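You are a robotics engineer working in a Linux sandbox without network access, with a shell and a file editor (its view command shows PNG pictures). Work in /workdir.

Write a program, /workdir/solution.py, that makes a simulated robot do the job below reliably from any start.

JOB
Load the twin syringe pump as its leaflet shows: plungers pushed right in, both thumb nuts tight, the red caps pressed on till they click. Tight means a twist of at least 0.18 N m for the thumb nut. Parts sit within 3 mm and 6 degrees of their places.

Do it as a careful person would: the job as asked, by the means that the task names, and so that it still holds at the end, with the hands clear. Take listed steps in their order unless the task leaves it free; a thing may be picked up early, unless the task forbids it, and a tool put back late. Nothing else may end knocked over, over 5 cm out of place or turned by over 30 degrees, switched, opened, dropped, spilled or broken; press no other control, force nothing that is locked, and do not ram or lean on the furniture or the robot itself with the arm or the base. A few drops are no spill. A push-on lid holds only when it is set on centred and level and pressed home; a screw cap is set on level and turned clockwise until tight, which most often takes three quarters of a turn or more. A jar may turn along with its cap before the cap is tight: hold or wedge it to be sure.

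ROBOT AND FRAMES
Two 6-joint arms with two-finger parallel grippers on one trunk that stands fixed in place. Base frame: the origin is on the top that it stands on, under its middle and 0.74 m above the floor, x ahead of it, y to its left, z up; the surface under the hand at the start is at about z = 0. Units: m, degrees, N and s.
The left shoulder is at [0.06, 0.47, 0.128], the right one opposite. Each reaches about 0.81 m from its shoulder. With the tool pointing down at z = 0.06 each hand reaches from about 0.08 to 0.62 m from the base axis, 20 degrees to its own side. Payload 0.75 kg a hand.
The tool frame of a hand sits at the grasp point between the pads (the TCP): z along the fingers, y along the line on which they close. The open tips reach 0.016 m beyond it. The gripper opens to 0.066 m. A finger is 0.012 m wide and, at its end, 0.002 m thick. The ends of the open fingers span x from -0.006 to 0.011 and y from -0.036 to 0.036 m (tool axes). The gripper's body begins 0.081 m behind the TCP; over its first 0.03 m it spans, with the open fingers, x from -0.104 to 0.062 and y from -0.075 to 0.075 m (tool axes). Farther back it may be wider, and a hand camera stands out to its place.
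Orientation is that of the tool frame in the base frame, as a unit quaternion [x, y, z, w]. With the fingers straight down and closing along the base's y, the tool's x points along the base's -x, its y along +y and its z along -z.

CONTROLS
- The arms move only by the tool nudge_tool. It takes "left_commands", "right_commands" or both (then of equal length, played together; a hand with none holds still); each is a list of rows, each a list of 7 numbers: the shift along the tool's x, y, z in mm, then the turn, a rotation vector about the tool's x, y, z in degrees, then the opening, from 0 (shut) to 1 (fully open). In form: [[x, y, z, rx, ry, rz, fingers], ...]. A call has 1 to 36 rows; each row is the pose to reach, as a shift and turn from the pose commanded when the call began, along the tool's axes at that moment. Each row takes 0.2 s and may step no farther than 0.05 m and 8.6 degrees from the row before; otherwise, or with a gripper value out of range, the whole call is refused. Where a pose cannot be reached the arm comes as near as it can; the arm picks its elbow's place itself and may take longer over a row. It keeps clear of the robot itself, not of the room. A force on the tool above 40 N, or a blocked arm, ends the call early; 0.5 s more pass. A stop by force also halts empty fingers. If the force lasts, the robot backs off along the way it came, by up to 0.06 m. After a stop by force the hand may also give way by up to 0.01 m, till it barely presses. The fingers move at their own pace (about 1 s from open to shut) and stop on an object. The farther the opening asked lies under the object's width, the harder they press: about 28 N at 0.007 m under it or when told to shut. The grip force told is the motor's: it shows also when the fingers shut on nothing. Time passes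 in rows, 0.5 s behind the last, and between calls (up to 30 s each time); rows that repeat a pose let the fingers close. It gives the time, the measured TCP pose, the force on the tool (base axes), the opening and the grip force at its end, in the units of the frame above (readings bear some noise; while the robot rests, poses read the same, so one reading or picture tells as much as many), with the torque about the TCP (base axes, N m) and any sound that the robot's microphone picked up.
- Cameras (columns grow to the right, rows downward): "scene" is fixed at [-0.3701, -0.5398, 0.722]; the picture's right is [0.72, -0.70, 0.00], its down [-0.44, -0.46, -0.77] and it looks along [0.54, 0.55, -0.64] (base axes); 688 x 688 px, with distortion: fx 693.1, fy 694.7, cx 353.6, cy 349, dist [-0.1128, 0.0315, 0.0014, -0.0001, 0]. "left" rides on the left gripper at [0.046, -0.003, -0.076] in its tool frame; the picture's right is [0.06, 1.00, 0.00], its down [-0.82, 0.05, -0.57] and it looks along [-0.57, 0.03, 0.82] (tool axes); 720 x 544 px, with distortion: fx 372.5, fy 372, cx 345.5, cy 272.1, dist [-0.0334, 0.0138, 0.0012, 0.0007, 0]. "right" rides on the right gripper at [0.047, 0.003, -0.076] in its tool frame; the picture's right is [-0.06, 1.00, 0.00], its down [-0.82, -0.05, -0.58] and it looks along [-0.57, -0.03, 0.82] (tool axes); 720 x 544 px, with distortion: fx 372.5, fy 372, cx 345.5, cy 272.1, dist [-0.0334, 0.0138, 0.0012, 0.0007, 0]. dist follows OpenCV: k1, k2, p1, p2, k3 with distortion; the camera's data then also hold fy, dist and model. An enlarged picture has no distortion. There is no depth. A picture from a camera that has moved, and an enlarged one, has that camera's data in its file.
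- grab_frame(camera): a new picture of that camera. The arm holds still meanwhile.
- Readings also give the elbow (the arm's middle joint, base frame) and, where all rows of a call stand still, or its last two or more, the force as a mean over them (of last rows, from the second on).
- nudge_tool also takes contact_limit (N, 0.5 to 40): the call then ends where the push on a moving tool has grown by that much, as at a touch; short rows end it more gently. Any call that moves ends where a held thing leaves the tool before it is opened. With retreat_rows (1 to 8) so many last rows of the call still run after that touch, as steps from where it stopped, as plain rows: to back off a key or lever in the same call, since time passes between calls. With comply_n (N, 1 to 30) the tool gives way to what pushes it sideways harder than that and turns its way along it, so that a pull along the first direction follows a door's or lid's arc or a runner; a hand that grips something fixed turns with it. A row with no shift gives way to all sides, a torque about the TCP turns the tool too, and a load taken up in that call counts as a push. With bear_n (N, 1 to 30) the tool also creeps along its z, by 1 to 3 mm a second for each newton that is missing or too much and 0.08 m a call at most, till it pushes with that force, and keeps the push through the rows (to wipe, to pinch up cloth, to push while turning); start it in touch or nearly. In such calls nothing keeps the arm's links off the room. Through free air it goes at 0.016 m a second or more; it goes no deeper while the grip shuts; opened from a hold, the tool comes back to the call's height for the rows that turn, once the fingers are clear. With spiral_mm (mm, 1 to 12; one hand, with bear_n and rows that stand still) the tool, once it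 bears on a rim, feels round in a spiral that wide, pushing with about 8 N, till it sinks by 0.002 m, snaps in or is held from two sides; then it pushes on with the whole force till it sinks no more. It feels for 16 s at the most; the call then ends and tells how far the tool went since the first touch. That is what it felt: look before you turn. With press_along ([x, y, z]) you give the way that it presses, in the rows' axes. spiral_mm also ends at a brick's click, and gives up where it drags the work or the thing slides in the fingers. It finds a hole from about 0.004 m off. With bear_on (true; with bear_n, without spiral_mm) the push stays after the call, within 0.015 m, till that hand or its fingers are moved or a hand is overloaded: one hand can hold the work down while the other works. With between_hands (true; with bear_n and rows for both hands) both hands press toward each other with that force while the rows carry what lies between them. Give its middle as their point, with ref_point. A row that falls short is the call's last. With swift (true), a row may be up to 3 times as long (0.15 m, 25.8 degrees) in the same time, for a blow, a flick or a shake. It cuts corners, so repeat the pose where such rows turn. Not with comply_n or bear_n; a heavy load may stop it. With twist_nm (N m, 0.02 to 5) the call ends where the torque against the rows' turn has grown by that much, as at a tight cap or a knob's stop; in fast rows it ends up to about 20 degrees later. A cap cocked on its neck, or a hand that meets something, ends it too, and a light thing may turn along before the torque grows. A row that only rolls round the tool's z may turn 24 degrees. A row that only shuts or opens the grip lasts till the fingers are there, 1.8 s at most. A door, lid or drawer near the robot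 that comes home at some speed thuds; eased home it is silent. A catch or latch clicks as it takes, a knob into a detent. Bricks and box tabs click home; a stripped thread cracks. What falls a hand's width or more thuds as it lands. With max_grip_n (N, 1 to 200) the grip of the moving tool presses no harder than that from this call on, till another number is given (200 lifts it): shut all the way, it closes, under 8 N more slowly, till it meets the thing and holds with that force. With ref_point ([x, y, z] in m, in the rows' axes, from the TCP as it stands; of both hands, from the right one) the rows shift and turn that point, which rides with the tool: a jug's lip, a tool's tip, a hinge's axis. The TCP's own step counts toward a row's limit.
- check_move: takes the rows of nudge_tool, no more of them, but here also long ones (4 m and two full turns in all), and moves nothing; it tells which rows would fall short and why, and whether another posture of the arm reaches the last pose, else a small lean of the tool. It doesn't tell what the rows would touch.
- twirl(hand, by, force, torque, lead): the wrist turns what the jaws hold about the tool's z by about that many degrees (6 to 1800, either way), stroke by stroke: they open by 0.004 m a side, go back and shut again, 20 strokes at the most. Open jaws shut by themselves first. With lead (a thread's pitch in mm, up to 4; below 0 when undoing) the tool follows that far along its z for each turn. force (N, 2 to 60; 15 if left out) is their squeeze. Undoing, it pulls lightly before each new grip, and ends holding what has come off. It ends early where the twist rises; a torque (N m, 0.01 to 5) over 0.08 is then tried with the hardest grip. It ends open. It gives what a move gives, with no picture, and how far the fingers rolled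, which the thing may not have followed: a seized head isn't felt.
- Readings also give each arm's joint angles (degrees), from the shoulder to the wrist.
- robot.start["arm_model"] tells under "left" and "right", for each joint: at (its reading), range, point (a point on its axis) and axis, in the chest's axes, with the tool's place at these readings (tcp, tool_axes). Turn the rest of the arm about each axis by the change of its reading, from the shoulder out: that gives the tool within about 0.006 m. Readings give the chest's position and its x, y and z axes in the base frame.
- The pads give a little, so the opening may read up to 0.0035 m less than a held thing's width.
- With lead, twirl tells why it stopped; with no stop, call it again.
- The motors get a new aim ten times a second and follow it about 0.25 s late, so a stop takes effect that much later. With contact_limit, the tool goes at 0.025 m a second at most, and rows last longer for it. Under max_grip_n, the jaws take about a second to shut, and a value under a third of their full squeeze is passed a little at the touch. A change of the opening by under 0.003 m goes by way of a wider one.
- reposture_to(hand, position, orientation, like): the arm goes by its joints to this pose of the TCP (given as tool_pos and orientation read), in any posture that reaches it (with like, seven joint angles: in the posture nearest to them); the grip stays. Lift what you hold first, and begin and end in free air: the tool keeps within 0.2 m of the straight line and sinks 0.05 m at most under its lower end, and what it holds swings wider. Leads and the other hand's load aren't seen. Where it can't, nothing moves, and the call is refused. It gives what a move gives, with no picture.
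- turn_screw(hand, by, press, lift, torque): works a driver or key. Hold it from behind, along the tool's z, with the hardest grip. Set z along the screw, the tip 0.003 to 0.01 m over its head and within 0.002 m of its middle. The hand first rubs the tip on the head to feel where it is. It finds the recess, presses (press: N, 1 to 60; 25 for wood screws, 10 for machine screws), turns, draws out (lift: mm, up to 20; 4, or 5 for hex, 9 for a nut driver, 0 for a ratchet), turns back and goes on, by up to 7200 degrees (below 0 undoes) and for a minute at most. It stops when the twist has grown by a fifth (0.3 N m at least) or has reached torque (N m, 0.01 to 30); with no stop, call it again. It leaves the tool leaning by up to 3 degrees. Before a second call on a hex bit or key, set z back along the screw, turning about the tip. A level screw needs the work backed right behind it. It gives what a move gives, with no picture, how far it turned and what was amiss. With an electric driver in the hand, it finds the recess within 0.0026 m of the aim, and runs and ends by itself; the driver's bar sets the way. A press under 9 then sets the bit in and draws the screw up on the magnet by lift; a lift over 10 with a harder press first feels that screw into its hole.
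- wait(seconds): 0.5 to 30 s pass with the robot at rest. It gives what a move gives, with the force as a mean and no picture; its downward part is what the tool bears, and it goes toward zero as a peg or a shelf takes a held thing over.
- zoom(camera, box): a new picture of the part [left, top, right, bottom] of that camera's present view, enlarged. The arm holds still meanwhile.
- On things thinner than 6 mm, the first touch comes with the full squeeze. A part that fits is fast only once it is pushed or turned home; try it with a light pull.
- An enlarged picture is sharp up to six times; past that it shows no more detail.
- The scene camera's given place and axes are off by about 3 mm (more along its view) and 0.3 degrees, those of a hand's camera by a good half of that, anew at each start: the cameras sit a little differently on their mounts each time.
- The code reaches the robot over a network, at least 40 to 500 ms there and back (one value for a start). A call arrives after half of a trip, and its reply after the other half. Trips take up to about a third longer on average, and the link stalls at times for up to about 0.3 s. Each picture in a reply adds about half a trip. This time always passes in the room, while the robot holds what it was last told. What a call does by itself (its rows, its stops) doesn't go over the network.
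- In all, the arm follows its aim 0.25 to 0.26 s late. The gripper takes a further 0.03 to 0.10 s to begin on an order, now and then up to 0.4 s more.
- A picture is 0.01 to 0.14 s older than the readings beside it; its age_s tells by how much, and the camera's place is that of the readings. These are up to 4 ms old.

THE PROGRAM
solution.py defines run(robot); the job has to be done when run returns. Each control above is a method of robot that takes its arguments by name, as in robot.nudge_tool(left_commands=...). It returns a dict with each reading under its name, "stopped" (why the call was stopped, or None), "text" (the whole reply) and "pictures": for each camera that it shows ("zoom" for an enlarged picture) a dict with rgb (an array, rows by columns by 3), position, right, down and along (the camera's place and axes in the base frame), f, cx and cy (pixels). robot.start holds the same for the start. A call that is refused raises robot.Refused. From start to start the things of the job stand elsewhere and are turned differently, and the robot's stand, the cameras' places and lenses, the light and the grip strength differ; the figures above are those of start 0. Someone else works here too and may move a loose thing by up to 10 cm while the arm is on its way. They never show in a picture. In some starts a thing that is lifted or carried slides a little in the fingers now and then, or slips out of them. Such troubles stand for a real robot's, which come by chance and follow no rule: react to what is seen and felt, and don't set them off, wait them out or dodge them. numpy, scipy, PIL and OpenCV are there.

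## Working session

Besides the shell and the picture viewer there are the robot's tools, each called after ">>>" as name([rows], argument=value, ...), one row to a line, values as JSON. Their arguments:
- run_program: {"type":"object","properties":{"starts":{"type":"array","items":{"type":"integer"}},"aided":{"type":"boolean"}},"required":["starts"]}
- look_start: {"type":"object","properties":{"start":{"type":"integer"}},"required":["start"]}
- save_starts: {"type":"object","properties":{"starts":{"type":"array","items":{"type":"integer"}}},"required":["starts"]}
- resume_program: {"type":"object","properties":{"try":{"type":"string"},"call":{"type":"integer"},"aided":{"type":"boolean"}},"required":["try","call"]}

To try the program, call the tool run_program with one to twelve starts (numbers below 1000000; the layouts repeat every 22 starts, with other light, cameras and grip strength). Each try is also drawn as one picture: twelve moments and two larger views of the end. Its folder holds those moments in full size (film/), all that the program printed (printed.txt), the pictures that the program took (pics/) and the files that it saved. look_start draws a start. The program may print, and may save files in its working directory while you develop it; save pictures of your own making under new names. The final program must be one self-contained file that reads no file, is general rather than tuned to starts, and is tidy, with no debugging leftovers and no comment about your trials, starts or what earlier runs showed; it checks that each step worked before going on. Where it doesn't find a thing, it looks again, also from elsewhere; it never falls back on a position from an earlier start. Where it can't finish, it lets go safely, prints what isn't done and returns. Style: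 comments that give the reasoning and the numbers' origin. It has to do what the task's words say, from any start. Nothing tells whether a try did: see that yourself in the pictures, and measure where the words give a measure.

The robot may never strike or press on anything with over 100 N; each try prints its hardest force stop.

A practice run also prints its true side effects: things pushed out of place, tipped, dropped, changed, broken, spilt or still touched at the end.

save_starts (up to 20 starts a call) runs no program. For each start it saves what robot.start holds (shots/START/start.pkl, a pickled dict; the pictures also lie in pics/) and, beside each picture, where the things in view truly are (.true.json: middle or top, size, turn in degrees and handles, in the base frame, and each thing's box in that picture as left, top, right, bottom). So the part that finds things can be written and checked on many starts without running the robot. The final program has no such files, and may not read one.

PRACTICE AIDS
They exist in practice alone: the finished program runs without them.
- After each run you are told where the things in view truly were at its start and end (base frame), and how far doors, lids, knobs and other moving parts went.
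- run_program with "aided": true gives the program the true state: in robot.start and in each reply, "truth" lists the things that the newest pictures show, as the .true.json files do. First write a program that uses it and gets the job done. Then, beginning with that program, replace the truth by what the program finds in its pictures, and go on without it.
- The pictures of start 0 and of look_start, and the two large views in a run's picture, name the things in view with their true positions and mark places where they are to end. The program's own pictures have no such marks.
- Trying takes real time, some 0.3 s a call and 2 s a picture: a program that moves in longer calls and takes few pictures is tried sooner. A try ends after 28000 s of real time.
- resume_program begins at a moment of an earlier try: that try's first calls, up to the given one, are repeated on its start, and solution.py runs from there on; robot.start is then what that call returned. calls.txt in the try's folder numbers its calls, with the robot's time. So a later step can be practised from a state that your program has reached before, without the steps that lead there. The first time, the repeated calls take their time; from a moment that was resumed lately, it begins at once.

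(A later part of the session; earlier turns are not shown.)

```bash
cd /workdir && cat src/40_arm.py src/45_world.py
```

```text
# ----------------------------------------------------------------------------------------------
# The arms.
# ----------------------------------------------------------------------------------------------

# Links in m, from the robot's arm model: the upper arm runs 0.3 up and 0.06 ahead to the elbow.
UPPER_ARM, CRANK, FOREARM, HAND = np.hypot(.06, .3), np.degrees(np.arctan2(.06, .3)), 0.3, 0.2
# The joints' ranges less a few degrees. Near 0 the wrist's pitch is singular, so it stays above 15.
LOWEST, HIGHEST = np.array([-170, -98, 30, -170, 15, -168]), np.array([170, 66, 168, 170, 120, 168])
FULL_OPENING = 0.066
# N m a degree with which each joint's motor pulls toward its aim.
STIFFNESS = np.array([0.75, 4.6, 4.0, 1.35, 0.65, 0.2])
# What the joints' true angles differ from their readings by: a part that stays for the whole start
# (degrees, then m of the shoulder's place), and a part that changes with the posture.
LASTING = np.r_[1.2, 1.2, 1.2, 2.5, 2.5, 2.5, 3 * MM, 3 * MM, 2 * MM]
PASSING = np.r_[.3, .3, .3, .7, .7, .7, 1.5 * MM, 1.5 * MM, 1.5 * MM]


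class Trouble(Exception):
    """A step did not go as meant; the text says what was seen or felt."""


class Arm:
    """One arm: its kinematics, its errors in the filter, and moves that allow for its friction.

    Joint angles are six, in degrees, each positive about its own axis.
    """

    found = True

    def __init__(self, robot, belief, name):
        self.robot, self.belief, self.name = robot, belief, name
        self.shoulder = np.array([0.06, 0.47 if name == 'left' else -0.47, 0.128])
        self.slot, self.errors = belief.enrol(self, 18), np.zeros(18)
        belief.reset(self.slot, np.diag(np.r_[LASTING, PASSING] ** 2))
        self.sounds = []
        self.note(robot.start)
        self.aim, self.looked_at = self.angles, self.angles
        self.play = np.zeros(6)
        self.fingers = min(self.opening / FULL_OPENING, 1)
        self.load = self.width = self.source = None  # the part held, its width there, and where it lay
        self.eye = Body(belief, name)
        self.mount, self.pictures = inv(self.read) @ Picture(robot.start['pictures'][name]).given, 0
        self.eye.put(self.pose() @ self.mount, spread(1.8, 0.25), self)

    def forward(self, q):
        elbow = shift(self.shoulder) @ spin(Z, q[0]) @ spin(Y, q[1]) @ shift([.06, 0, .3])
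        wrist = elbow @ spin(Y, q[2]) @ shift(FOREARM * Z)
        return wrist @ spin(Z, q[3]) @ spin(Y, q[4]) @ spin(Z, q[5]) @ shift(HAND * Z)

    def inverse(self, poses):
        """Joint angles for one pose or many, elbow up; beyond reach the elbow is left straight."""
        wrist = poses[..., :3, 3] - HAND * poses[..., :3, 2] - self.shoulder
        out, up = np.hypot(wrist[..., 0], wrist[..., 1]), wrist[..., 2]
        bend = np.arccos(np.clip((out ** 2 + up ** 2 - UPPER_ARM ** 2 - FOREARM ** 2)
                                 / (2 * UPPER_ARM * FOREARM), -1, 1))
        yaw = np.arctan2(wrist[..., 1], wrist[..., 0])
        lean = np.arctan2(out, up) - np.arctan2(FOREARM * np.sin(bend), UPPER_ARM + FOREARM * np.cos(bend))
        forearm = Rotation.from_euler('ZY', np.stack([yaw, lean + bend], -1)).as_matrix()
        W = np.swapaxes(forearm, -1, -2) @ poses[..., :3, :3]
        q = [yaw, lean, bend, np.arctan2(W[..., 1, 2], W[..., 0, 2]), np.arccos(np.clip(W[..., 2, 2], -1, 1)),
             np.arctan2(W[..., 2, 1], -W[..., 2, 0])]
        return np.degrees(np.stack(q, -1)) + [0, -CRANK, CRANK, 0, 0, 0]

    def note(self, reply):
        self.reply = reply
        turn = Rotation.from_quat(reply[self.name + '_orientation']).as_matrix()
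        self.read = frame(turn, reply[self.name + '_tool_pos'])
        self.angles = self.inverse(self.read)
        self.opening = reply[self.name + '_opening']
        self.force = np.array(reply[self.name + '_force'])
        for line in reply['text'].splitlines():
            if line.startswith('heard:'):
                self.sounds += re.findall('snap|pop', line)

    def pose(self, angles=None):
        """Where the tool truly is at these readings, as far as is known."""
        error = self.errors[:9] + self.errors[9:]
        return shift(error[6:]) @ self.forward((self.angles if angles is None else angles) + error[:6])

    def angles_for(self, poses):
        """The readings at which the tool truly is at these poses."""
        error = self.errors[:9] + self.errors[9:]
        return self.inverse(shift(-error[6:]) @ poses) - error[:6]

    def reaches(self, poses):
        q = self.angles_for(poses)
        return np.all((q > LOWEST) & (q < HIGHEST), -1)

    def forearms(self, poses):
        """Points along the forearm for each of these tool poses."""
        yaw, lean = np.radians(self.angles_for(poses)[:, :2] + [0, CRANK]).T
        elbow = self.shoulder + UPPER_ARM * np.c_[np.sin(lean) * np.cos(yaw), np.sin(lean) * np.sin(yaw), np.cos(lean)]
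        return np.linspace(elbow, poses[:, :3, 3] - HAND * poses[:, :3, 2], 7, axis=1)

    def slope(self):
        own = np.kron(np.eye(2), self.pose()[:3, :3].T) @ np.c_[self.jacobian(np.zeros(3)), np.eye(6, 3)]
        slope = np.zeros((6, len(self.belief.covariance)))
        slope[:, self.slot] = np.tile(own, 2)
        return slope

    def correct(self, change):
        self.errors = self.errors + change

    def note_picture(self, picture):
        """Takes the readings from a picture's camera pose, and loosens the filter for the way since
        the last: the posture's share of the error is forgotten over about 60 degrees of travel."""
        # The camera's pose is given more finely than the tool's; where it sits is averaged over pictures.
        self.pictures += 1
        self.mount = between(self.mount, inv(self.read) @ picture.given, 1 / self.pictures)
        self.angles = self.inverse(picture.given @ inv(self.mount))
        kept = np.exp(-(np.linalg.norm(self.angles - self.looked_at) + 0.5) / 60)
        passing, covariance = slice(self.slot.start + 9, self.slot.stop), self.belief.covariance
        covariance[passing] *= kept
        covariance[:, passing] *= kept
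        covariance[passing, passing] += np.diag(PASSING ** 2) * (1 - kept ** 2)
        self.errors[9:] *= kept
        self.looked_at = self.angles

    def friction(self):
        """How far (degrees) each joint trails its aim, as measured on slow ramps up and down.

        The shoulder's grows with the weight that it bears, and so with the wrist's reach.
        """
        pose = self.pose()
        reach = np.hypot(*(pose[:3, 3] - HAND * pose[:3, 2] - self.shoulder)[:2])
        return np.array([0.33, max(1.5 * reach, 0.4), 0.45, 0.1, 0.1, 0.33])

    def send(self, aims, **options):
        """Sends joint aims as rows. Gives why the robot stopped them, or None."""
        aims = list(aims)
        while aims:
            start = self.forward(self.aim)
            # A row's turn counts from the call's start, so a call has to end short of half a turn.
            turned = np.cumsum([apart(self.forward(a), self.forward(b))[1] for a, b in zip([self.aim] + aims, aims)])
            count = min((turned < 165).sum(), 36)
            batch, aims = aims[:count], aims[count:]
            steps = [step_between(start, self.forward(aim)) for aim in batch]
            rows = [[*map(float, np.r_[s[:3] / MM, np.degrees(s[3:]), self.fingers])] for s in steps]
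            try:
                self.note(self.robot.nudge_tool(**{self.name + '_commands': rows}, **options))
            except self.robot.Refused as refusal:
                raise Trouble(f'the {self.name} arm refused a move: {refusal}') from None
            if self.reply['stopped']:
                self.aim, self.play = self.angles, np.zeros(6)
                return self.reply['stopped']
            self.aim = batch[-1]
        return None

    def follow(self, path):
        """Moves through these readings. A joint that turns back is first led across its friction."""
        band, play, passed, aim, aims = 0.85 * self.friction(), self.play, self.angles, self.aim, []
        for angles in path:
            step = np.where(np.abs(angles - passed) > 0.03, angles - passed, 0)
            led = np.where(step > 0, np.maximum(play, band), np.where(step < 0, np.minimum(play, -band), play))
            aim, play, passed = aim + step + led - play, led, passed + step
            aims.append(aim)
        stopped = self.send(aims + aims[-1:] * (len(aims) > 2))
        if not stopped:
            short = np.abs(path[-1] - path[0]).max() < 4
            self.play = np.clip(play + short * (passed - self.angles), -1.5 * band, 1.5 * band)
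        return stopped

    def travel(self, path):
        stopped = self.follow(path)
        if stopped:
            raise Trouble(f'the {self.name} arm was stopped on its way: {stopped}')

    def line(self, pose, pace=10 * MM):
        """Readings along the straight line from here to a pose, a row (0.2 s) apart."""
        here = self.pose()
        distance, turn = apart(here, pose)
        rows = int(max(distance / pace, turn / 3)) + 1
        return self.angles_for(np.array([between(here, pose, (k + 1) / rows) for k in range(rows)]))

    def jacobian(self, point):
        """How a point of the tool shifts, and the tool turns (base axes), for a degree of each joint."""
        here = self.pose() @ shift(point)
        steps = [step_between(here, self.pose(self.angles + 0.01 * j) @ shift(point)) for j in np.eye(6)]
        return np.kron(np.eye(2), here[:3, :3]) @ np.transpose(steps) / 0.01

    def miss(self, pose, point, free):
        """The shift (base axes) that a point of the tool lacks; along `free` it counts a fifth."""
        miss = apply(pose, point) - apply(self.pose(), point)
        return miss - 0.8 * free * (miss @ free)

    def trim(self, pose, point, free):
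        """A small correction. The big joints stick and then jump, so the wrist does what it can."""
        here = self.pose()
        lacking = np.r_[apply(pose, point) - apply(here, point), here[:3, :3] @ step_between(here, pose)[3:]]
        weights = np.eye(6) / np.radians(1)
        weights[:3, :3] = (np.eye(3) - 0.8 * np.outer(free, free)) / (0.3 * MM)
        slope = weights @ self.jacobian(point)
        reluctance = np.diag(1 / np.array([.15, .1, .15, 1, 1, 1]) ** 2)
        step = np.linalg.solve(slope.T @ slope + reluctance, slope.T @ weights @ lacking)
        before, change = self.angles, step + self.lead(step, 0.7) - self.play
        stopped = self.send(np.linspace(self.aim, self.aim + change, 6)[1:])
        if stopped:
            raise Trouble(f'the {self.name} arm was stopped: {stopped}')
        band = 1.3 * self.friction()
        self.play = np.clip(self.play + change - (self.angles - before), -band, band)

    def lead(self, step, share):
        """The lead over their friction that the joints need for this step; a slight one asks less."""
        band = share * self.friction()
        full = np.where(step > 0, np.maximum(self.play, band), np.minimum(self.play, -band))
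        return self.play + np.minimum(np.abs(step) / 0.08, 1) * (full - self.play)

    def settle(self, pose, within=1 * MM, point=np.zeros(3), free=np.zeros(3), tries=7):
        """Goes straight to a pose in free air, then corrects till a point of the tool is there.

        Each move scatters by about 1 mm, so the corrections go on till one happens to end well.
        """
        slack = self.aim - self.angles - self.play
        for _ in range(tries):
            distance, turn = apart(self.pose() @ shift(point), pose @ shift(point))
            if np.linalg.norm(self.miss(pose, point, free)) < within and turn < 0.6 + 0.4 * within / MM:
                break
            if distance > 3.5 * MM or turn > 1:
                self.travel(self.line(pose))
            else:
                self.trim(pose, point, free)
            if self.borne(-Z, point, slack + self.play) > 8:  # it stands on something: this is as low as it gets
                say('   settle stands on something', self.miss(pose, point, free) * 1e3, self.force)
                self.relieve(slack)
                break

    def give(self, point):
        """The degrees by which each joint yields to a newton, or a newton metre, at a point of the tool."""
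        return np.degrees(self.jacobian(point).T) / STIFFNESS[:, None]

    def borne(self, way, point, free_lag):
        """The force (N) that holds a point of the tool up along `way`.

        The reported force is mostly the big joints' friction (up to 20 N upward), so the load is
        reckoned from how much more the joints lag behind their aims than they do in free air.
        """
        # What each joint tells is blurred by its friction, by a seat's side forces (2 N, 0.1 N m) and
        # by the scatter of each call's aim, which is large in the joints of a stretched arm.
        give, scatter = self.give(point), np.linalg.inv(self.jacobian(np.zeros(3)))
        blur = (np.diag(0.5 * self.friction() + 0.1) ** 2 + give * np.repeat([2, 0.1], 3) ** 2 @ give.T
                + scatter @ spread(0.7, 0.3) @ scatter.T)
        bend = give[:, :3] @ way
        weights = np.linalg.solve(blur, bend)
        return max(weights @ (self.aim - self.angles - free_lag) / (weights @ bend), self.force[2] - 20)

    def relieve(self, slack):
        self.send(np.linspace(self.aim, self.angles + slack, 4)[1:])
        self.play = np.zeros(6)

    def push(self, goal, way, force, point):
        """Moves along `way` to the pose `goal`, or till a point of the tool is held up with so many
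        newtons, and then takes the load off. Gives the distance that was left."""
        def at(short):
            return self.angles_for(shift(-way * short) @ goal)

        def distance():
            return (apply(goal, point) - apply(self.pose(), point)) @ way
        left = aimed = distance()
        slack, lead = self.aim - self.angles - self.play, self.lead(at(left - 3 * MM) - at(left), 0.85)
        borne, heard, begun = 0, len(self.sounds), left
        while left > 0.5 * MM and borne < force and aimed > -0.03 and 'snap' not in self.sounds[heard:]:
            # Strides grow once the mouth of a seat is passed, and shrink with the load (about 1 N a mm).
            aimed -= min(np.clip(0.6 * (begun - left), 3 * MM, 9 * MM), left + 0.5 * MM, (force + 1 - borne) * 0.8 * MM)
            # The soft wrist is led by what the load bends it.
            aim = at(aimed) + slack + lead + 0.8 * max(borne, 0) * (self.give(point)[:, :3] @ way) * [0, 0, 0, 1, 1, 1]
            if self.send(np.linspace(self.aim, aim, 5)[1:]):
                return distance()
            left, borne = distance(), self.borne(way, point, slack + lead)
            say('   push left %.1f borne %.1f' % (left * 1e3, borne), (apply(self.pose(), point) - apply(goal, point) + way * left) * 1e3, step_between(goal, self.pose())[3:] * 57.3, 'F', self.force)
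        self.play = lead
        if borne > 2 and 'snap' not in self.sounds[heard:]:  # a pull of 1 N would undo a snap
            self.relieve(slack)
        return left

    def roll(self, degrees):
        """Turns the last joint alone; gives the torque (N m) that it then bears, friction included."""
        stopped = self.send(np.linspace(self.aim, self.aim + np.eye(6)[5] * degrees, int(abs(degrees) / 20) + 2)[1:])
        # Pads that slip round a tight nut count as a loss of the held thing; the torque tells the rest.
        if stopped and 'left the tool' not in stopped:
            raise Trouble(f'the {self.name} wrist was stopped: {stopped}')
        self.play[5] = np.sign(degrees) * self.friction()[5]
        return -self.forward(self.angles)[:3, 2] @ self.reply[self.name + '_ft_torque']

    def holding(self):
        """Whether the fingers stand as wide as the load; their pads give by up to 3.5 mm."""
        return -0.006 < self.opening - self.width < 0.004

    def grip(self, opening, squeeze=200):
        self.fingers = float(np.clip(opening / FULL_OPENING, 0, 1))
        return self.send([self.aim] * 2, max_grip_n=squeeze)
# ----------------------------------------------------------------------------------------------
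# The world: the things of the job, and looking at them.
# ----------------------------------------------------------------------------------------------

class World:
    def __init__(self, robot):
        self.robot, self.belief = robot, Belief()
        self.left, self.right = self.arms = [Arm(robot, self.belief, name) for name in ('left', 'right')]
        self.scene = Body(self.belief, 'scene')
        self.scene.put(Picture(robot.start['pictures']['scene']).given, spread([3, 3, 5], 0.3))
        self.things = [Body(self.belief, shape.name, shape) for shape in
                       FIXTURES + (BARREL, BARREL, PLUNGER, PLUNGER, BAR, YOKE, CAP, CAP, NUT, NUT)]
        self.pump, self.board = self.landmarks = self.things[:2]
        self.mat_end = -1.0  # its y, once the pump is found
        self.decoys = []  # places at which a closer look did not bear a find out

    def known(self, *shapes):
        return [thing for thing in self.things if thing.found and (not shapes or thing.shape in shapes)]

    def window(self, eye, points, closest):
        """The part of a camera's view that takes in these points, at most so much enlarged."""
        lens = self.robot.start['pictures'][eye.name]
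        size = np.array(np.shape(lens['rgb'])[1::-1], float)
        if points is None:
            return [0, 0, *map(int, size)]
        seen = apply(inv(eye.pose()), points)
        flat = np.clip(seen[:, :2] / np.maximum(seen[:, 2:], 0.01), -1, 1)
        flat *= 1 + lens['dist'][0] * (flat ** 2).sum(1, keepdims=True)
        pixels = np.clip(flat * lens['f'] + [lens['cx'], lens['cy']], 0, size)
        low, high = pixels.min(0), pixels.max(0)
        half = size / 2 * np.clip(((high - low + 60) / size).max(), 1 / closest, 1)
        centre = np.clip((low + high) / 2, half, size - half)
        return [int(v) for v in np.r_[centre - half, centre + half]]

    def picture(self, eye, points=None, closest=2.0):
        reply = self.robot.zoom(camera=eye.name, box=self.window(eye, points, closest))
        picture = Picture(reply['pictures']['zoom'])
        if eye.parent:
            eye.parent.note_picture(picture)
            picture.hide(finger_solids(eye.parent.opening), inv(eye.local), int(picture.f / 70))
        return picture

    def fit(self, picture, eye, things, others=()):
        """A fit of these things; the others only hide them and stand behind them."""
        view = inv(eye.pose())
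        bodies = list(things) + [other for other in others if other not in things]
        poses = [view @ body.pose() for body in bodies]
        seen_from = eye.slope()
        slopes = np.array([body.slope() - adjoint(inv(pose)) @ seen_from for body, pose in zip(bodies, poses)])
        gain = self.belief.gain(np.concatenate(slopes[:len(things)]))
        return Fit(picture, [(body.shape.solids, pose) for body, pose in zip(bodies, poses)], slopes @ gain), gain

    def adopt(self, fit, gain, eye, things):
        """Takes a fit into the filter. The second round mends what linearising left over."""
        self.belief.correct(gain @ fit.z)
        left = [step_between(inv(eye.pose()) @ thing.pose(), pose) for thing, (_, pose) in zip(things, fit.placed())]
        weights = np.tile([1, 1, 1, 0.05, 0.05, 0.05], len(things))
        moves = np.concatenate(fit.moves[:len(things)]) * weights[:, None]
        slack = np.eye(len(fit.z)) * (0.1 * MM) ** 2
        self.belief.correct(gain @ np.linalg.solve(moves.T @ moves + slack, moves.T @ (np.ravel(left) * weights)))
        self.belief.narrow(gain, fit.covariance)

    def match(self, picture, eye, things):
        """Fits these things together; gives those that show where they were expected."""
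        view = inv(eye.pose())
        others = [thing for thing in self.known() if picture.takes_in(thing.shape, view @ thing.pose())]
        things = [thing for thing in others if thing in things]
        while things:
            for thing in things:
                thing.loosen(lying(thing.pose(), 0.1, 0.05, 0.03) if thing.shape in FIXTURES else spread(0.2, 0.2))
            fit, gain = self.fit(picture, eye, things, others)
            fit.solve(list(range(len(things))))
            support = np.where(fit.count > 8, fit.support, 0)[:len(things)]
            if support.min() > 0.5:
                self.adopt(fit, gain, eye, things)
                break
            things.pop(support.argmin())
        for part in (thing for thing in things if thing.shape not in FIXTURES and thing.parent is not self.pump):
            self.turn_over(picture, eye, part, others)
            if part.parent is None and apply(part.pose(), part.shape.corners)[:, 2].min() < 0.045:  # not on the pump
                self.ground(part)
        return things

    def turn_over(self, picture, eye, part, others):
        """Where a part has the same outline either way up, the edges within it tell which way it is."""
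        def merit(flip):
            bodies = [part] + [other for other in others if other is not part]
            fit = Fit(picture, [(body.shape.solids, inv(eye.pose()) @ body.pose() @ (flip if body is part else np.eye(4)))
                                for body in bodies],
                      np.array([np.sqrt(spread(1.5, 1.5)) * (body is part) for body in bodies]))
            fit.refine([0], (10, 4))
            return fit.count[0] * (fit.support[0] - 0.7 * (1 - fit.support[0]))  # edges met, less those missed
        if part.shape.flips:
            merits = [merit(np.eye(4)) + 7] + [merit(flip) for flip in part.shape.flips]
            say('   flips', part.name, np.array(merits))
            if np.argmax(merits):
                part.put(part.pose() @ part.shape.flips[np.argmax(merits) - 1], spread(1.5, 2), part.parent)

    def ground(self, part):
        """Pictures tell distance and tilt badly, but a part lies as low as what is under it allows."""
        def slope():
            return np.kron(np.eye(2), part.pose()[:3, :3]) @ adjoint(shift(-part.shape.middle)) @ part.slope()
        room, points = Room(self, part), apply(part.pose(), probes(part.shape.solids, 0.004))
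        x, y, _ = (points - part.middle()).T
        tilt = linprog([1, 0, 0], np.c_[-np.ones(len(x)), -y, x], points[:, 2] - room.floor()(points),
                       bounds=[(None, None), (-1, 1), (-1, 1)]).x[1:]
        if np.hypot(*tilt) < np.radians(15):  # more means that an edge under it is not known well enough
            for row, turn in zip(slope()[3:], tilt):
                self.belief.observe(row, turn, np.radians(1))
        gap = room.distance(apply(part.pose(), probes(part.shape.bulk, 0.003))).min()
        say('   ground', part.name, np.degrees(tilt), '%.1f' % (gap * 1e3))
        self.belief.observe(slope()[2], -gap, 1.5 * MM)

    def look(self, eye, things, points=None, closest=2.0):
        return self.match(self.picture(eye, points, closest), eye, [*things, *self.landmarks])

    def calibrate(self, arm):
        """Finds how a hand camera sits on its mount, from the outlines of the fingers' ends."""
        reply = self.robot.zoom(camera=arm.name, box=self.window(arm.eye, None, 1))
        ends = [solid for k, solid in enumerate(finger_solids(arm.opening)) if k % 3 == 0]
        slope = np.zeros((6, len(self.belief.covariance)))
        slope[:, arm.eye.slot] = -adjoint(arm.eye.local)
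        gain = self.belief.gain(slope)
        picture = Picture(reply['pictures']['zoom'])
        rest = [solid for k, solid in enumerate(finger_solids(arm.opening)) if k % 3]
        picture.hide(rest, inv(arm.eye.local), 12)
        fit = Fit(picture, [(ends, inv(arm.eye.local))], (slope @ gain)[None])
        if fit.solve([0], good=0.6) > 0.35:
            self.belief.correct(gain @ fit.z)
            self.belief.narrow(gain, fit.covariance)
        return fit
```

```bash
cd /workdir && cat src/50_plan.py src/55_find.py
```

```text
# ----------------------------------------------------------------------------------------------
# Planning: which hand takes a part how, and by which way it gets there without touching anything.
# ----------------------------------------------------------------------------------------------

def probes(solids, spacing):
    """Points along the edges of these solids."""
    points = []
    for solid in solids:
        for a, b in solid.corners[solid.edges]:
            points.append(np.linspace(a, b, int(np.linalg.norm(b - a) / spacing) + 2))
    return np.unique(np.concatenate(points).round(4), axis=0)


# The gripper's body is a cross: the fingers' rail, the camera, a housing opposite, the wrist behind.
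GRIPPER = [box('black', -42, 42, -77, 77, -111, -75), box('black', 25, 68, -22, 22, -105, -63),
           box('black', -108, -30, -32, 32, -150, -85), turned('black', [(-200, 40), (-111, 40)], 'z', sides=6)]
# The robot's own fixtures: the camera mast, leaning back from the origin, and an arm's foot.
MAST = [turned('black', [(0, 52), (30, 52)], 'z', sides=8),
        Solid('black', rectangle(-25, 25, -25, 25, 30), rectangle(-125, -75, -25, 25, 400))]
FOOT = [turned('black', [(0, 105), (20, 105)], 'z', sides=8), turned('black', [(20, 60), (160, 60)], 'z', sides=8)]
# The bench beyond the mat's right end belongs to another job, whose things stand up to 90 mm high.
NEIGHBOUR = [box('dark', 220, 600, -400, -15, 0, 90)]

TABLE = np.array([[-0.12, -0.62], [0.62, 0.62]])  # the corners of what the hands can reach of it


@functools.cache
def hand_model(opening):
    """The solids of a hand, and points on them that lie closest together at the fingertips."""
    fingers = finger_solids(opening)
    return fingers + GRIPPER, np.r_[probes(fingers[0::3], 0.008), probes(fingers[1::3] + fingers[2::3], 0.025),
                                    probes(GRIPPER, 0.035)]


class Room:
    """What a hand has to keep clear of, as things stand now."""

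    def __init__(self, world, without=None, hands=()):
        self.placed = [(MAST, np.eye(4))] + [(FOOT, shift(arm.shoulder * [1, 1, 0])) for arm in world.arms]
        self.placed += [(NEIGHBOUR, shift(world.mat_end * Y))]
        self.placed += [(GRIPPER + finger_solids(arm.opening), arm.pose()) for arm in hands]
        self.placed += [(thing.shape.bulk, thing.pose()) for thing in world.known() if thing is not without]
        self.corners = np.concatenate([apply(pose, s.corners) for solids, pose in self.placed for s in solids])

    def distance(self, points, beyond=0.03):
        """How far each point is from the table or a thing; far ones just get `beyond`."""
        flat = points.reshape(-1, 3)
        distance = np.minimum(flat[:, 2], beyond)
        for solids, pose in self.placed:
            local = apply(inv(pose), flat)
            corners = np.concatenate([solid.corners for solid in solids])
            near = np.flatnonzero(np.all((local > corners.min(0) - beyond) & (local < corners.max(0) + beyond), 1))
            for solid in solids if len(near) else ():
                distance[near] = np.minimum(distance[near], solid.distance(local[near]))
        return distance.reshape(points.shape[:-1])

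    def floor(self):
        """A function that tells the height of what stands at points of the table."""
        cell = 2 * MM
        heights = np.zeros((np.ptp(TABLE, axis=0)[::-1] / cell).astype(int), np.float32)
        pieces = [apply(pose, solid.corners) for solids, pose in self.placed for solid in solids]
        for corners in sorted(pieces, key=lambda corners: corners[:, 2].max()):
            outline = cv2.convexHull(((corners[:, :2] - TABLE[0]) / cell).astype(np.int32))
            cv2.fillConvexPoly(heights, outline, corners[:, 2].max())

        def height(points):
            u = np.clip((points[..., :2] - TABLE[0]) / cell, 0, np.array(heights.shape[::-1]) - 1).astype(int)
            return heights[u[..., 1], u[..., 0]]
        return height

    def clearance(self, arm, tools, opening, load=None):
        """The room to spare at each tool pose. The body needs 6 mm more than the fingertips."""
        solids, points = hand_model(round(opening, 3))
        margin = 6 * MM * np.clip(-points[:, 2] / 0.08, 0, 1)
        if load is not None:
            carried = apply(load.local, probes(load.shape.bulk, 0.012))
            points, margin = np.r_[points, carried], np.r_[margin, np.zeros(len(carried))]
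        spare = (self.distance(apply(tools, points)) - margin).min(1)
        spare = np.minimum(spare, self.distance(arm.forearms(tools), 0.07).min(1) - 0.04)
        near = np.linalg.norm(self.corners - tools[:, None, :3, 3], axis=2).min(0) < 0.17
        if near.any():
            corners = apply(np.linalg.inv(tools), self.corners[near])
            for solid in solids:
                spare = np.minimum(spare, solid.distance(corners).min(1) - 4 * MM * (solid in GRIPPER))
        return spare


def strain(arm, tools):
    """What speaks against each tool pose: a lean, a stretched or folded arm, a twisted wrist."""
    cost = np.full(tools.shape[:-2], np.inf)
    down = (tools[..., 2, 2] < -0.45) & (np.abs(tools[..., 2, 1]) < 0.66)
    if down.any():
        T = tools[down]
        q = arm.angles_for(T)
        terms = [np.degrees(np.arccos(np.minimum(-T[:, 2, 2], 1))) / 30, np.degrees(np.arcsin(T[:, 2, 1])) / 8,
                 np.maximum(65 - q[:, 2], 0) / 18, np.maximum(q[:, 2] - 150, 0) / 12,
                 np.maximum(45 - q[:, 4], 0) / 20, q[:, 5] / 130]
        cost[down] = np.where(np.all((q > LOWEST + 4) & (q < HIGHEST - 4), 1), np.square(terms).sum(0), np.inf)
    return cost


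def stances(arm, room, tools, opening, approach):
    """The cost of each tool pose, counting the room on its approach. The first axis lists choices
    of which one is enough, so of very many poses only the least strained are checked."""
    cost = strain(arm, tools)
    cases = max(np.isfinite(cost).any(0).sum(), 1)
    np.put_along_axis(cost, np.argsort(cost, 0)[max(1000 // cases, 3):], np.inf, 0)
    for offset in approach:
        open_ = np.isfinite(cost)
        if open_.any():
            moved = shift(offset) @ tools[open_]
            spare = room.clearance(arm, moved, opening)
            fine = (spare > -0.5 * MM) & arm.reaches(moved)
            cost[open_] += np.where(fine, np.maximum(1 - spare / (4 * MM), 0) ** 2, np.inf)
    return cost


FROM_ABOVE = [0 * Z, 0.025 * Z, 0.055 * Z]
RELAY_COST = 3  # as bad as a lean of 50 degrees
# How much wider than a part the fingers stand: to take it, to take it in a tight place, to let it go.
WIDE, TIGHT, LOOSE = 17 * MM, 6 * MM, 10 * MM

Hold = collections.namedtuple('Hold', 'cost arm grip twin opening')


def holds(world, room, shape, pose, count, gape, approach):
    """For each hand and each of a part's first `count` grips, the best way to hold it at this pose."""
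    found = []
    for arm, width in itertools.product(world.arms, np.unique(shape.widths[:count])):
        grips = np.flatnonzero(shape.widths[:count] == width)
        costs = stances(arm, room, pose @ shape.twins[:, None] @ shape.grips[grips], width + gape, approach)
        found += [Hold(cost.min(), arm, grip, shape.twins[cost.argmin()], width + gape)
                  for grip, cost in zip(grips, costs.T) if np.isfinite(cost.min())]
    return found


def clear_spots(world, room, shape, lay):
    """Poses in which a part lies free, in both arms' reach and well ahead of the mast."""
    board, slab, usual = world.board.pose(), BOARD.solids[0], lay is shape.lays[0]
    poses = np.array([shift([x, y, 0]) @ spin(Z, yaw) for x in np.arange(0.1, 0.4, 0.015) for y in np.arange(-0.18, 0.19, 0.02)
                      for yaw in range(0, 360, 360 if shape is NUT and usual else 30)
                      if max(np.hypot(*(arm.shoulder[:2] - [x, y])) for arm in world.arms) < 0.62])
    outline = apply(lay, probes(shape.bulk, 0.015)) * [1, 1, 0]
    poses[slab.distance(apply(inv(board) @ poses, outline + 0.005 * Z)).max(1) < -0.004, 2, 3] = slab.corners[:, 2].max()
    if shape in (BAR, YOKE) and usual:  # long enough to lie across a pair of rails, between their notches
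        poses = np.r_[poses, [board @ shift(np.array(place) * MM) @ spin(Z, yaw)
                              for place in ((-55, 90, 24.1), (50, 90, 25.1)) for yaw in (90, -90)]]
    # Taken 9 mm up, the outline is 9 mm from what bears it: nothing else may come nearer.
    return poses[room.distance(apply(poses, outline + 0.009 * Z)).min(1) > 0.008] @ lay


def relay(world, room, shape, lay, ends, best):
    """The spot at which a hold of each of `ends` is easiest, if that costs less than `best`;
    gives the cost, the spot and the hold of the first end."""
    def most_upright(hold):
        tools = shape.twins @ shape.grips[hold.grip]
        lean = np.degrees(np.arccos(np.clip(-(lay @ tools)[:, 2, 2], -1, 1)))
        lean[apply(lay @ tools, probes(GRIPPER, 1))[..., 2].min(1) < 6 * MM] = np.inf  # it would touch the table
        return hold.cost + (lean.min() / 30) ** 2, hold, tools[lean <= lean.min() + 0.5]
    spots, result = clear_spots(world, room, shape, lay), (best, None, None)
    # Each end keeps its eight best grips. Strain is quickly told, so it sets the order of the spots.
    ends = [sorted(map(most_upright, end), key=lambda choice: choice[0])[:8] for end in ends]
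    if np.isinf([end[0][0] for end in ends]).any():
        return result
    least = sum(np.min([hold.cost + strain(hold.arm, spots @ tools[:, None]).min(0) for _, hold, tools in end], 0)
                for end in ends) + RELAY_COST
    for tried, n in enumerate(np.argsort(least)[:150]):
        if least[n] >= result[0] - 0.03 * tried:  # the longer the search, the more a spot has to promise
            break
        costs = [[hold.cost + stances(hold.arm, room, spots[n] @ tools, shape.widths[hold.grip] + gape, FROM_ABOVE[::2]).min()
                  for _, hold, tools in end] for end, gape in zip(ends, (LOOSE, WIDE))]
        cost = sum(map(min, costs)) + RELAY_COST
        if cost < result[0]:
            result = cost, spots[n], ends[0][np.argmin(costs[0])][1]
    return result


def plan(world, part, seat, approach, movable):
    """The next move of a part toward its seat: a hold and None to bring it there, or a hold and a
    spot to lay it down where a hand can take it as the seat needs. None and None if no hand fits."""
    shape, room = part.shape, Room(world, part)
    gives = holds(world, room, shape, seat, shape.seating, LOOSE, approach)
    if not gives:
        raise Trouble(f'no hand can get at the place of the {part.name}')
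    for count, gape, lays in ((shape.seating, WIDE, shape.lays[:1]), (len(shape.grips), TIGHT, shape.lays)):
        takes = holds(world, room, shape, part.pose(), count, gape, FROM_ABOVE)
        best = min([(take.cost + give.cost, None, take) for take in takes for give in gives if take[1:3] == give[1:3]],
                   key=lambda choice: choice[0], default=(np.inf, None, None))
        for lay in lays if takes and movable else ():
            if min(take.cost for take in takes) + min(give.cost for give in gives) + RELAY_COST < best[0]:
                ends = [takes, gives] if lay is lays[0] else [takes]
                best = min(best, relay(world, room, shape, lay, ends, best[0]), key=lambda choice: choice[0])
            if best[2]:
                say('plan', part.name, 'cost %.1f' % best[0], best[2].arm.name, 'grip', best[2].grip, 'gape', gape, 'lay', [k for k, l in enumerate(lays) if l is lay], best[1] is not None and best[1][:3, 3] * 1e3)
                break
        if best[2]:
            return best[2], best[1]
    return None, None


def set_aside(world, arm, wanted):
    """A tool pose at which a hand can lay its part down: as wanted, or else near there.

    A part that has pivoted far in the fingers goes down aslant, and drops level when let go.
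    """
    part, shape, room = arm.load, arm.load.shape, Room(world, arm.load)
    places = itertools.chain([wanted[None]], (clear_spots(world, room, shape, lay) for lay in shape.lays))
    for spots in places:
        spots, choices = (spots[:, None] @ shape.twins).reshape(-1, 4, 4), []
        for slant in (0, 15, -15, 30, -30, 50, -50) if len(spots) else ():
            tools = spots @ inv(part.local) @ spin(Y, slant)
            lowest = [apply(poses, shape.corners)[..., 2].min(1) for poses in (spots, tools @ part.local)]
            tools[:, 2, 3] += lowest[0] - lowest[1]
            cost = stances(arm, room, tools, arm.width + LOOSE, FROM_ABOVE) + (slant / 12) ** 2
            cost += np.linalg.norm(spots[:, :3, 3] - wanted[:3, 3], axis=1) / 0.2
            choices.append((cost.min(), tools[cost.argmin()]))
            cost, tool = min(choices, key=lambda choice: choice[0])
            if cost < 3:
                break
        if choices and np.isfinite(cost):
            return tool
    raise Trouble(f'there is nowhere to lay the {part.name} down')


def tool_pose(point, facing, lean=0):
    """Fingers down, the camera looking toward the heading `facing`, the fingers leaning that way."""
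    return shift(point) @ spin(Z, facing) @ spin(Y, 180 - lean)


def lookout(world, point, distance):
    """The arm and tool pose from which a hand's camera best sees a point, well above its fingers."""
    room, choices = Room(world), []
    for arm in (arm for arm in world.arms if arm.load is None):
        sighted = apply(arm.eye.local, distance * unit([0, -0.36, 1]))
        tools = np.array([tool_pose(point, facing, lean) @ shift(-sighted)
                          for facing in range(0, 360, 20) for lean in (-25, -10, 5, 20)])
        cost = strain(arm, tools) + np.where(room.clearance(arm, tools, FULL_OPENING) > 0.02, 0, np.inf)
        cost += np.abs(arm.angles_for(tools) - arm.angles).max(1) / 60
        choices.append((cost.min(), arm, tools[cost.argmin()]))
    cost, arm, tool = min(choices, key=lambda choice: choice[0])
    return (arm, tool) if np.isfinite(cost) else None


def raised(arm, angles, height):
    """A posture this much higher, drawn in toward the shoulder where the arm is too short."""
    pose = shift(height * Z) @ arm.pose(angles)
    wrist = pose[:3, 3] - HAND * pose[:3, 2] - arm.shoulder
    out = np.hypot(*wrist[:2])
    pose[:2, 3] -= wrist[:2] / out * max(out - np.sqrt(max(0.57 ** 2 - wrist[2] ** 2, 0.01)), 0)
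    return arm.angles_for(pose) if height else angles


def sweep(arm, stops):
    """Readings a row apart through these postures: at most 28 mm and 6.5 degrees, eased at the ends."""
    fine = np.concatenate([np.linspace(a, b, 24)[1:] for a, b in zip(stops, stops[1:])])
    fine = np.r_[stops[:1], fine]
    poses = [arm.forward(q) for q in fine]
    run = np.cumsum([0] + [max(d / 0.028, a / 6.5) + 1e-6 for d, a in map(apart, poses, poses[1:])])
    rows = int(run[-1]) + 4
    speed = np.minimum(np.minimum(np.arange(1, rows + 1), np.arange(rows, 0, -1)) / 3, 1)
    marks = np.cumsum(speed) / speed.sum() * run[-1]
    return np.transpose([np.interp(marks, run, joint) for joint in fine.T])


def route(world, arm, pose):
    """A free way to a tool pose: straight in the joints, over what lies between, or round the mast."""
    room = Room(world, arm.load, [other for other in world.arms if other is not arm])
    goal = arm.angles_for(pose)
    ends = room.clearance(arm, np.array([arm.pose(), pose]), arm.opening, arm.load)
    best, heights = None, (0, .04, .09, .15, .22)
    for first, second, detour in sorted(itertools.product(heights, heights, (0, .1)), key=sum):
        stops = [arm.angles, raised(arm, arm.angles, first), raised(arm, goal, second), goal]
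        if detour:
            halfway = arm.pose((stops[1] + stops[2]) / 2)
            halfway[0, 3] = 0.2  # between the mast and the leaflet
            stops.insert(2, arm.angles_for(halfway))
        path = sweep(arm, stops)
        tools = np.array([arm.pose(q) for q in path])
        # Under way the arm trails and sags by a centimetre or two; near the ends less will do.
        gone = np.linalg.norm(tools[:, None, :3, 3] - [arm.pose()[:3, 3], pose[:3, 3]], axis=2)
        wanted = np.minimum((ends - 3 * MM + 0.25 * gone).min(1), 0.02)
        lacking = (wanted - room.clearance(arm, tools, arm.opening, arm.load)).max()
        if best is None or lacking < best[0]:
            best = lacking, path
        if lacking < 0:
            break
    if best[0] > 0.012:
        raise Trouble(f'there is no free way for the {arm.name} arm')
    return best[1]
# ----------------------------------------------------------------------------------------------
# Finding: every way in which a thing could lie is scored by colour; edges then confirm the best.
# ----------------------------------------------------------------------------------------------

# The paints that colour alone tells apart, common ones first; the first three are grounds.
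TELLING = ('mat', 'board', 'white', 'dark', 'blue', 'red', 'orange', 'green')
LABELS = np.array([TELLING.index(name) if name in TELLING else -1
                   for name in ({'bright': 'white', 'seal': 'white', 'knurled': 'dark'}.get(paint, paint) for paint in PAINTS)])


def tint(rgb):
    """Brightness and two colour ratios, as logarithms; the 0.04 keeps the grain of dark parts down."""
    red, green, blue = np.moveaxis(np.log(np.asarray(rgb, np.float32) + 0.04), -1, 0)
    return np.stack([(red + green + blue) / 3, red - green, blue - green], -1)


def paint_labels(picture):
    """The likeliest telling paint of each pixel, the mat being the measure of the light."""
    seen, paints = tint(cv2.blur(picture.rgb, (3, 3)) / 255), tint([PAINTS[name] for name in TELLING])
    mat = (np.abs(seen - paints[0]) < [0.7, 0.11, 0.11]).all(2) & (picture.hidden == 0)
    if mat.mean() > 0.02:
        seen += paints[0] - np.median(seen[mat], 0)
    # Vivid paints vary more in their ratios than grey ones.
    vivid = 0.07 + 0.2 * np.hypot(*paints[:, 1:].T)
    misfits = [(((seen - paint) / np.float32([0.4, v, v])) ** 2).sum(2) + 3 * np.log(v) for paint, v in zip(paints, vivid)]
    labels = np.argmin(misfits, 0)
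    # Greys go by brightness alone: against the mat the board is at +0.2, and dark things at -0.25 or less.
    greys = np.array([3, 1, 2])[np.digitize(seen[..., 0] - paints[0, 0], [-0.08, 0.4])]
    return np.where(picture.hidden > 0, -1, np.where(np.isin(labels, [1, 2, 3]), greys, labels))


def swatch(shape, rest):
    """Sample points of a lying shape: within each telling paint, and on a ring just outside it."""
    rng = np.random.default_rng(0)
    cell = np.abs(apply(rest, shape.corners)[:, :2]).max() / 50
    above = Picture(dict(rgb=np.zeros((160, 160, 3)), f=5 / cell, cx=80, cy=80, position=5 * Z,
                         right=X, down=-Y, along=-Z))
    pixels = np.indices((160, 160))[::-1].reshape(2, -1).T
    depth, paint, _ = cast(above, [(shape.solids, inv(above.given) @ rest)], pixels)
    top = np.maximum(5 - depth, 0).reshape(160, 160)
    points = np.c_[(pixels - 80) * [cell, -cell], np.maximum(top.ravel() - 3 * MM, 0)]
    label = np.where(np.isfinite(depth), LABELS[paint], -1)
    inside = {k: rng.choice(points[label == k], 32) for k in np.unique(label[label >= 0])}
    margin = min(int(3 * MM / cell) + 3, 20)
    near, far = (cv2.dilate(top, cv2.getStructuringElement(cv2.MORPH_ELLIPSE, (2 * m + 1,) * 2)).ravel()
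                 for m in (margin, margin + 2))
    return inside, rng.choice(np.c_[points[:, :2], far][(far > 0) & (near == 0)], 32)


def lay(places, points):
    """Points of a lying shape at each of many places (x, y, z, yaw in rad)."""
    x, y, z, yaw = places.T[..., None].astype(np.float32)
    u, v, w = points.T.astype(np.float32)
    return np.stack([x + np.cos(yaw) * u - np.sin(yaw) * v, y + np.sin(yaw) * u + np.cos(yaw) * v, z + w], -1)


class Finder:
    """Looks for things in one picture."""

    def __init__(self, world, picture, eye):
        self.world, self.picture, self.eye = world, picture, eye
        self.labels = paint_labels(picture)

    def evidence(self, label):
        """Where the picture shows a paint that no known thing accounts for."""
        shown = self.labels == label
        for thing in self.world.known():
            same = [solid for solid in thing.shape.solids
                    if LABELS[PAINT_INDEX[solid.paint]] == label or thing.shape is LEAFLET]
            shown &= self.picture.silhouette(same, inv(self.eye.pose()) @ thing.pose()) == 0
        return shown

    def sampler(self, mask, blur):
        """A function that reads the mask, blurred by so many metres of the table, at points."""
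        view, scale = inv(self.eye.pose()).astype(np.float32), self.picture.f / (1.2 * self.eye.pose()[2, 3])
        width = int(3 * blur * scale) | 3
        image = np.pad(cv2.blur(mask.astype(np.float32), (width, width)), 1)

        def read(points):
            u = np.clip(self.picture.project(apply(view, points)) + 1.5, 0, self.picture.size + 1).astype(int)
            return image[u[..., 1], u[..., 0]]
        return read

    def guesses(self, shape, rest, floor):
        """The best few (score, pose) of a shape that rests in this way on whatever is under it."""
        rng = np.random.default_rng(0)
        inside, ring = swatch(shape, rest)
        size = np.ptp(apply(rest, shape.corners)[:, :2], axis=0)
        step = np.clip(size.min() / 4, 0.004, 0.016)
        turn = min(2 * step / size.max(), 0.5)
        masks = [self.evidence(k) for k in inside] + [np.isin(self.labels, [k for k in range(3) if k not in inside])]
        feet = np.concatenate(list(inside.values()))

        def score(places, blur, every=1):
            *paints, ground = [self.sampler(mask, blur) for mask in masks]
            places[:, 2] = 0 if shape in FIXTURES else floor(lay(places, feet[::2 * every])).max(1)
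            shares = [read(lay(places, points[::every])).mean(1) for read, points in zip(paints, inside.values())]
            # Seen aslant, the thing itself may hide a point of the ring or its foot, but not both.
            around = np.maximum(*[ground(lay(places, ring[::every] * [1, 1, up])) for up in (0, 1)]).mean(1)
            # One picture leaves the height open, and lying high on something is the less likely.
            return np.prod(shares, 0) ** (1 / len(shares)) * (0.3 + 0.7 * around) * np.maximum(1 - 4 * places[:, 2], 0)

        # A first sieve: the centre of the shape's rarest paint has to fall near pixels of that paint.
        centre = inside[max(inside)].mean(0)
        grid = np.mgrid[tuple(slice(*ends, step) for ends in TABLE.T)].reshape(2, -1).T
        grid = grid[grid[:, 1] > self.world.mat_end]
        grid = np.c_[grid, centre[2] + floor(grid) * (shape not in FIXTURES)]
        eye = self.eye.pose()[:3, 3]
        grid = grid[np.linalg.norm(grid - eye, axis=1) < 2 * eye[2]]  # farther off, the view is too flat
        promise = self.sampler(masks[-2], max(inside[max(inside)].std(0).max(), step))(grid)
        promise *= 0.1 + self.sampler(masks[-1], size.max() / 1.5)(grid)
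        grid = grid[np.argsort(-promise)[:min((promise > 0.002).sum(), 1500)]]
        if not len(grid):
            return []
        yaws = np.arange(0, 2 * np.pi, turn)
        places = np.c_[np.repeat(grid, len(yaws), 0), np.tile(yaws, len(grid))]
        places[:, :2] = lay(places, -centre[None])[:, 0, :2]
        places = places[np.argsort(-score(places, step / 2.5, 4))[:2000]]
        for share, count in ((0.4, 24), (0.2, 10), (0.1, 6), (0, 6)):
            scores, kept = score(places, max(share * step, 1.5 * MM)), []
            order = np.argsort(-scores)
            while len(order) and len(kept) < count:
                kept.append(order[0])
                away = places[order] - places[order[0]]
                order = order[np.hypot(*away[:, :2].T) + np.abs(np.sin(away[:, 3] / 2)) * size.max()
                              > max(3 * step, size.max() / 4)]
            if share:
                places = np.repeat(places[kept], 80, 0)
                places += share * rng.standard_normal(places.shape) * [step, step, 0, turn]
        return [(scores[k], shift(places[k, :3]) @ spin(Z, np.degrees(places[k, 3])) @ rest) for k in kept]

    def find(self, thing):
        """Gives a lost thing the pose that this picture bears out best, if any does."""
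        shape, floor = thing.shape, Room(self.world).floor()
        # Things mostly lie the usual way up: another rest has to show clearly better.
        guesses = sorted([(score - 0.1 * (k > 0), pose) for k, rest in enumerate(shape.rests)
                          for score, pose in self.guesses(shape, rest, floor)
                          if all(np.linalg.norm(apply(pose, shape.middle) - decoy) > 0.015 for decoy in self.world.decoys)],
                         key=lambda guess: -guess[0])
        # The pump and the board stand level, the leaflet as nearly as it is known; parts may lie on an edge.
        sink, rock = {PUMP: (.2, .05), BOARD: (.2, .05), LEAFLET: (1.5, .5)}.get(shape, (6, 5))
        doubt = spread([60, 60, sink], [rock, rock, 15])
        best = None
        for colour, pose in guesses[:6]:
            if colour < max(0.2, 0.6 * guesses[0][0]):
                break
            own = adjoint(frame(pose[:3, :3].T, shape.middle))
            thing.put(pose, own @ doubt @ own.T)
            fit, gain = self.world.fit(self.picture, self.eye, [thing], self.world.known())
            merit = fit.refine([0]) + 0.5 * colour
            say('   guess', thing.name, 'colour %.2f support %.2f/%d' % (colour, fit.support[0], fit.count[0]), thing.middle() * 1e3, '%.0f' % heading(pose[:3, 0]))
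            if fit.support[0] > 0.55 and fit.count[0] > 8 and (best is None or merit > best[0]):
                best = merit, pose, own @ doubt @ own.T, fit, gain
        thing.lose()
        if best:
            thing.put(*best[1:3])
            self.world.adopt(*best[3:], self.eye, [thing])
            if shape not in FIXTURES:
                self.world.ground(thing)
        return thing.found
```

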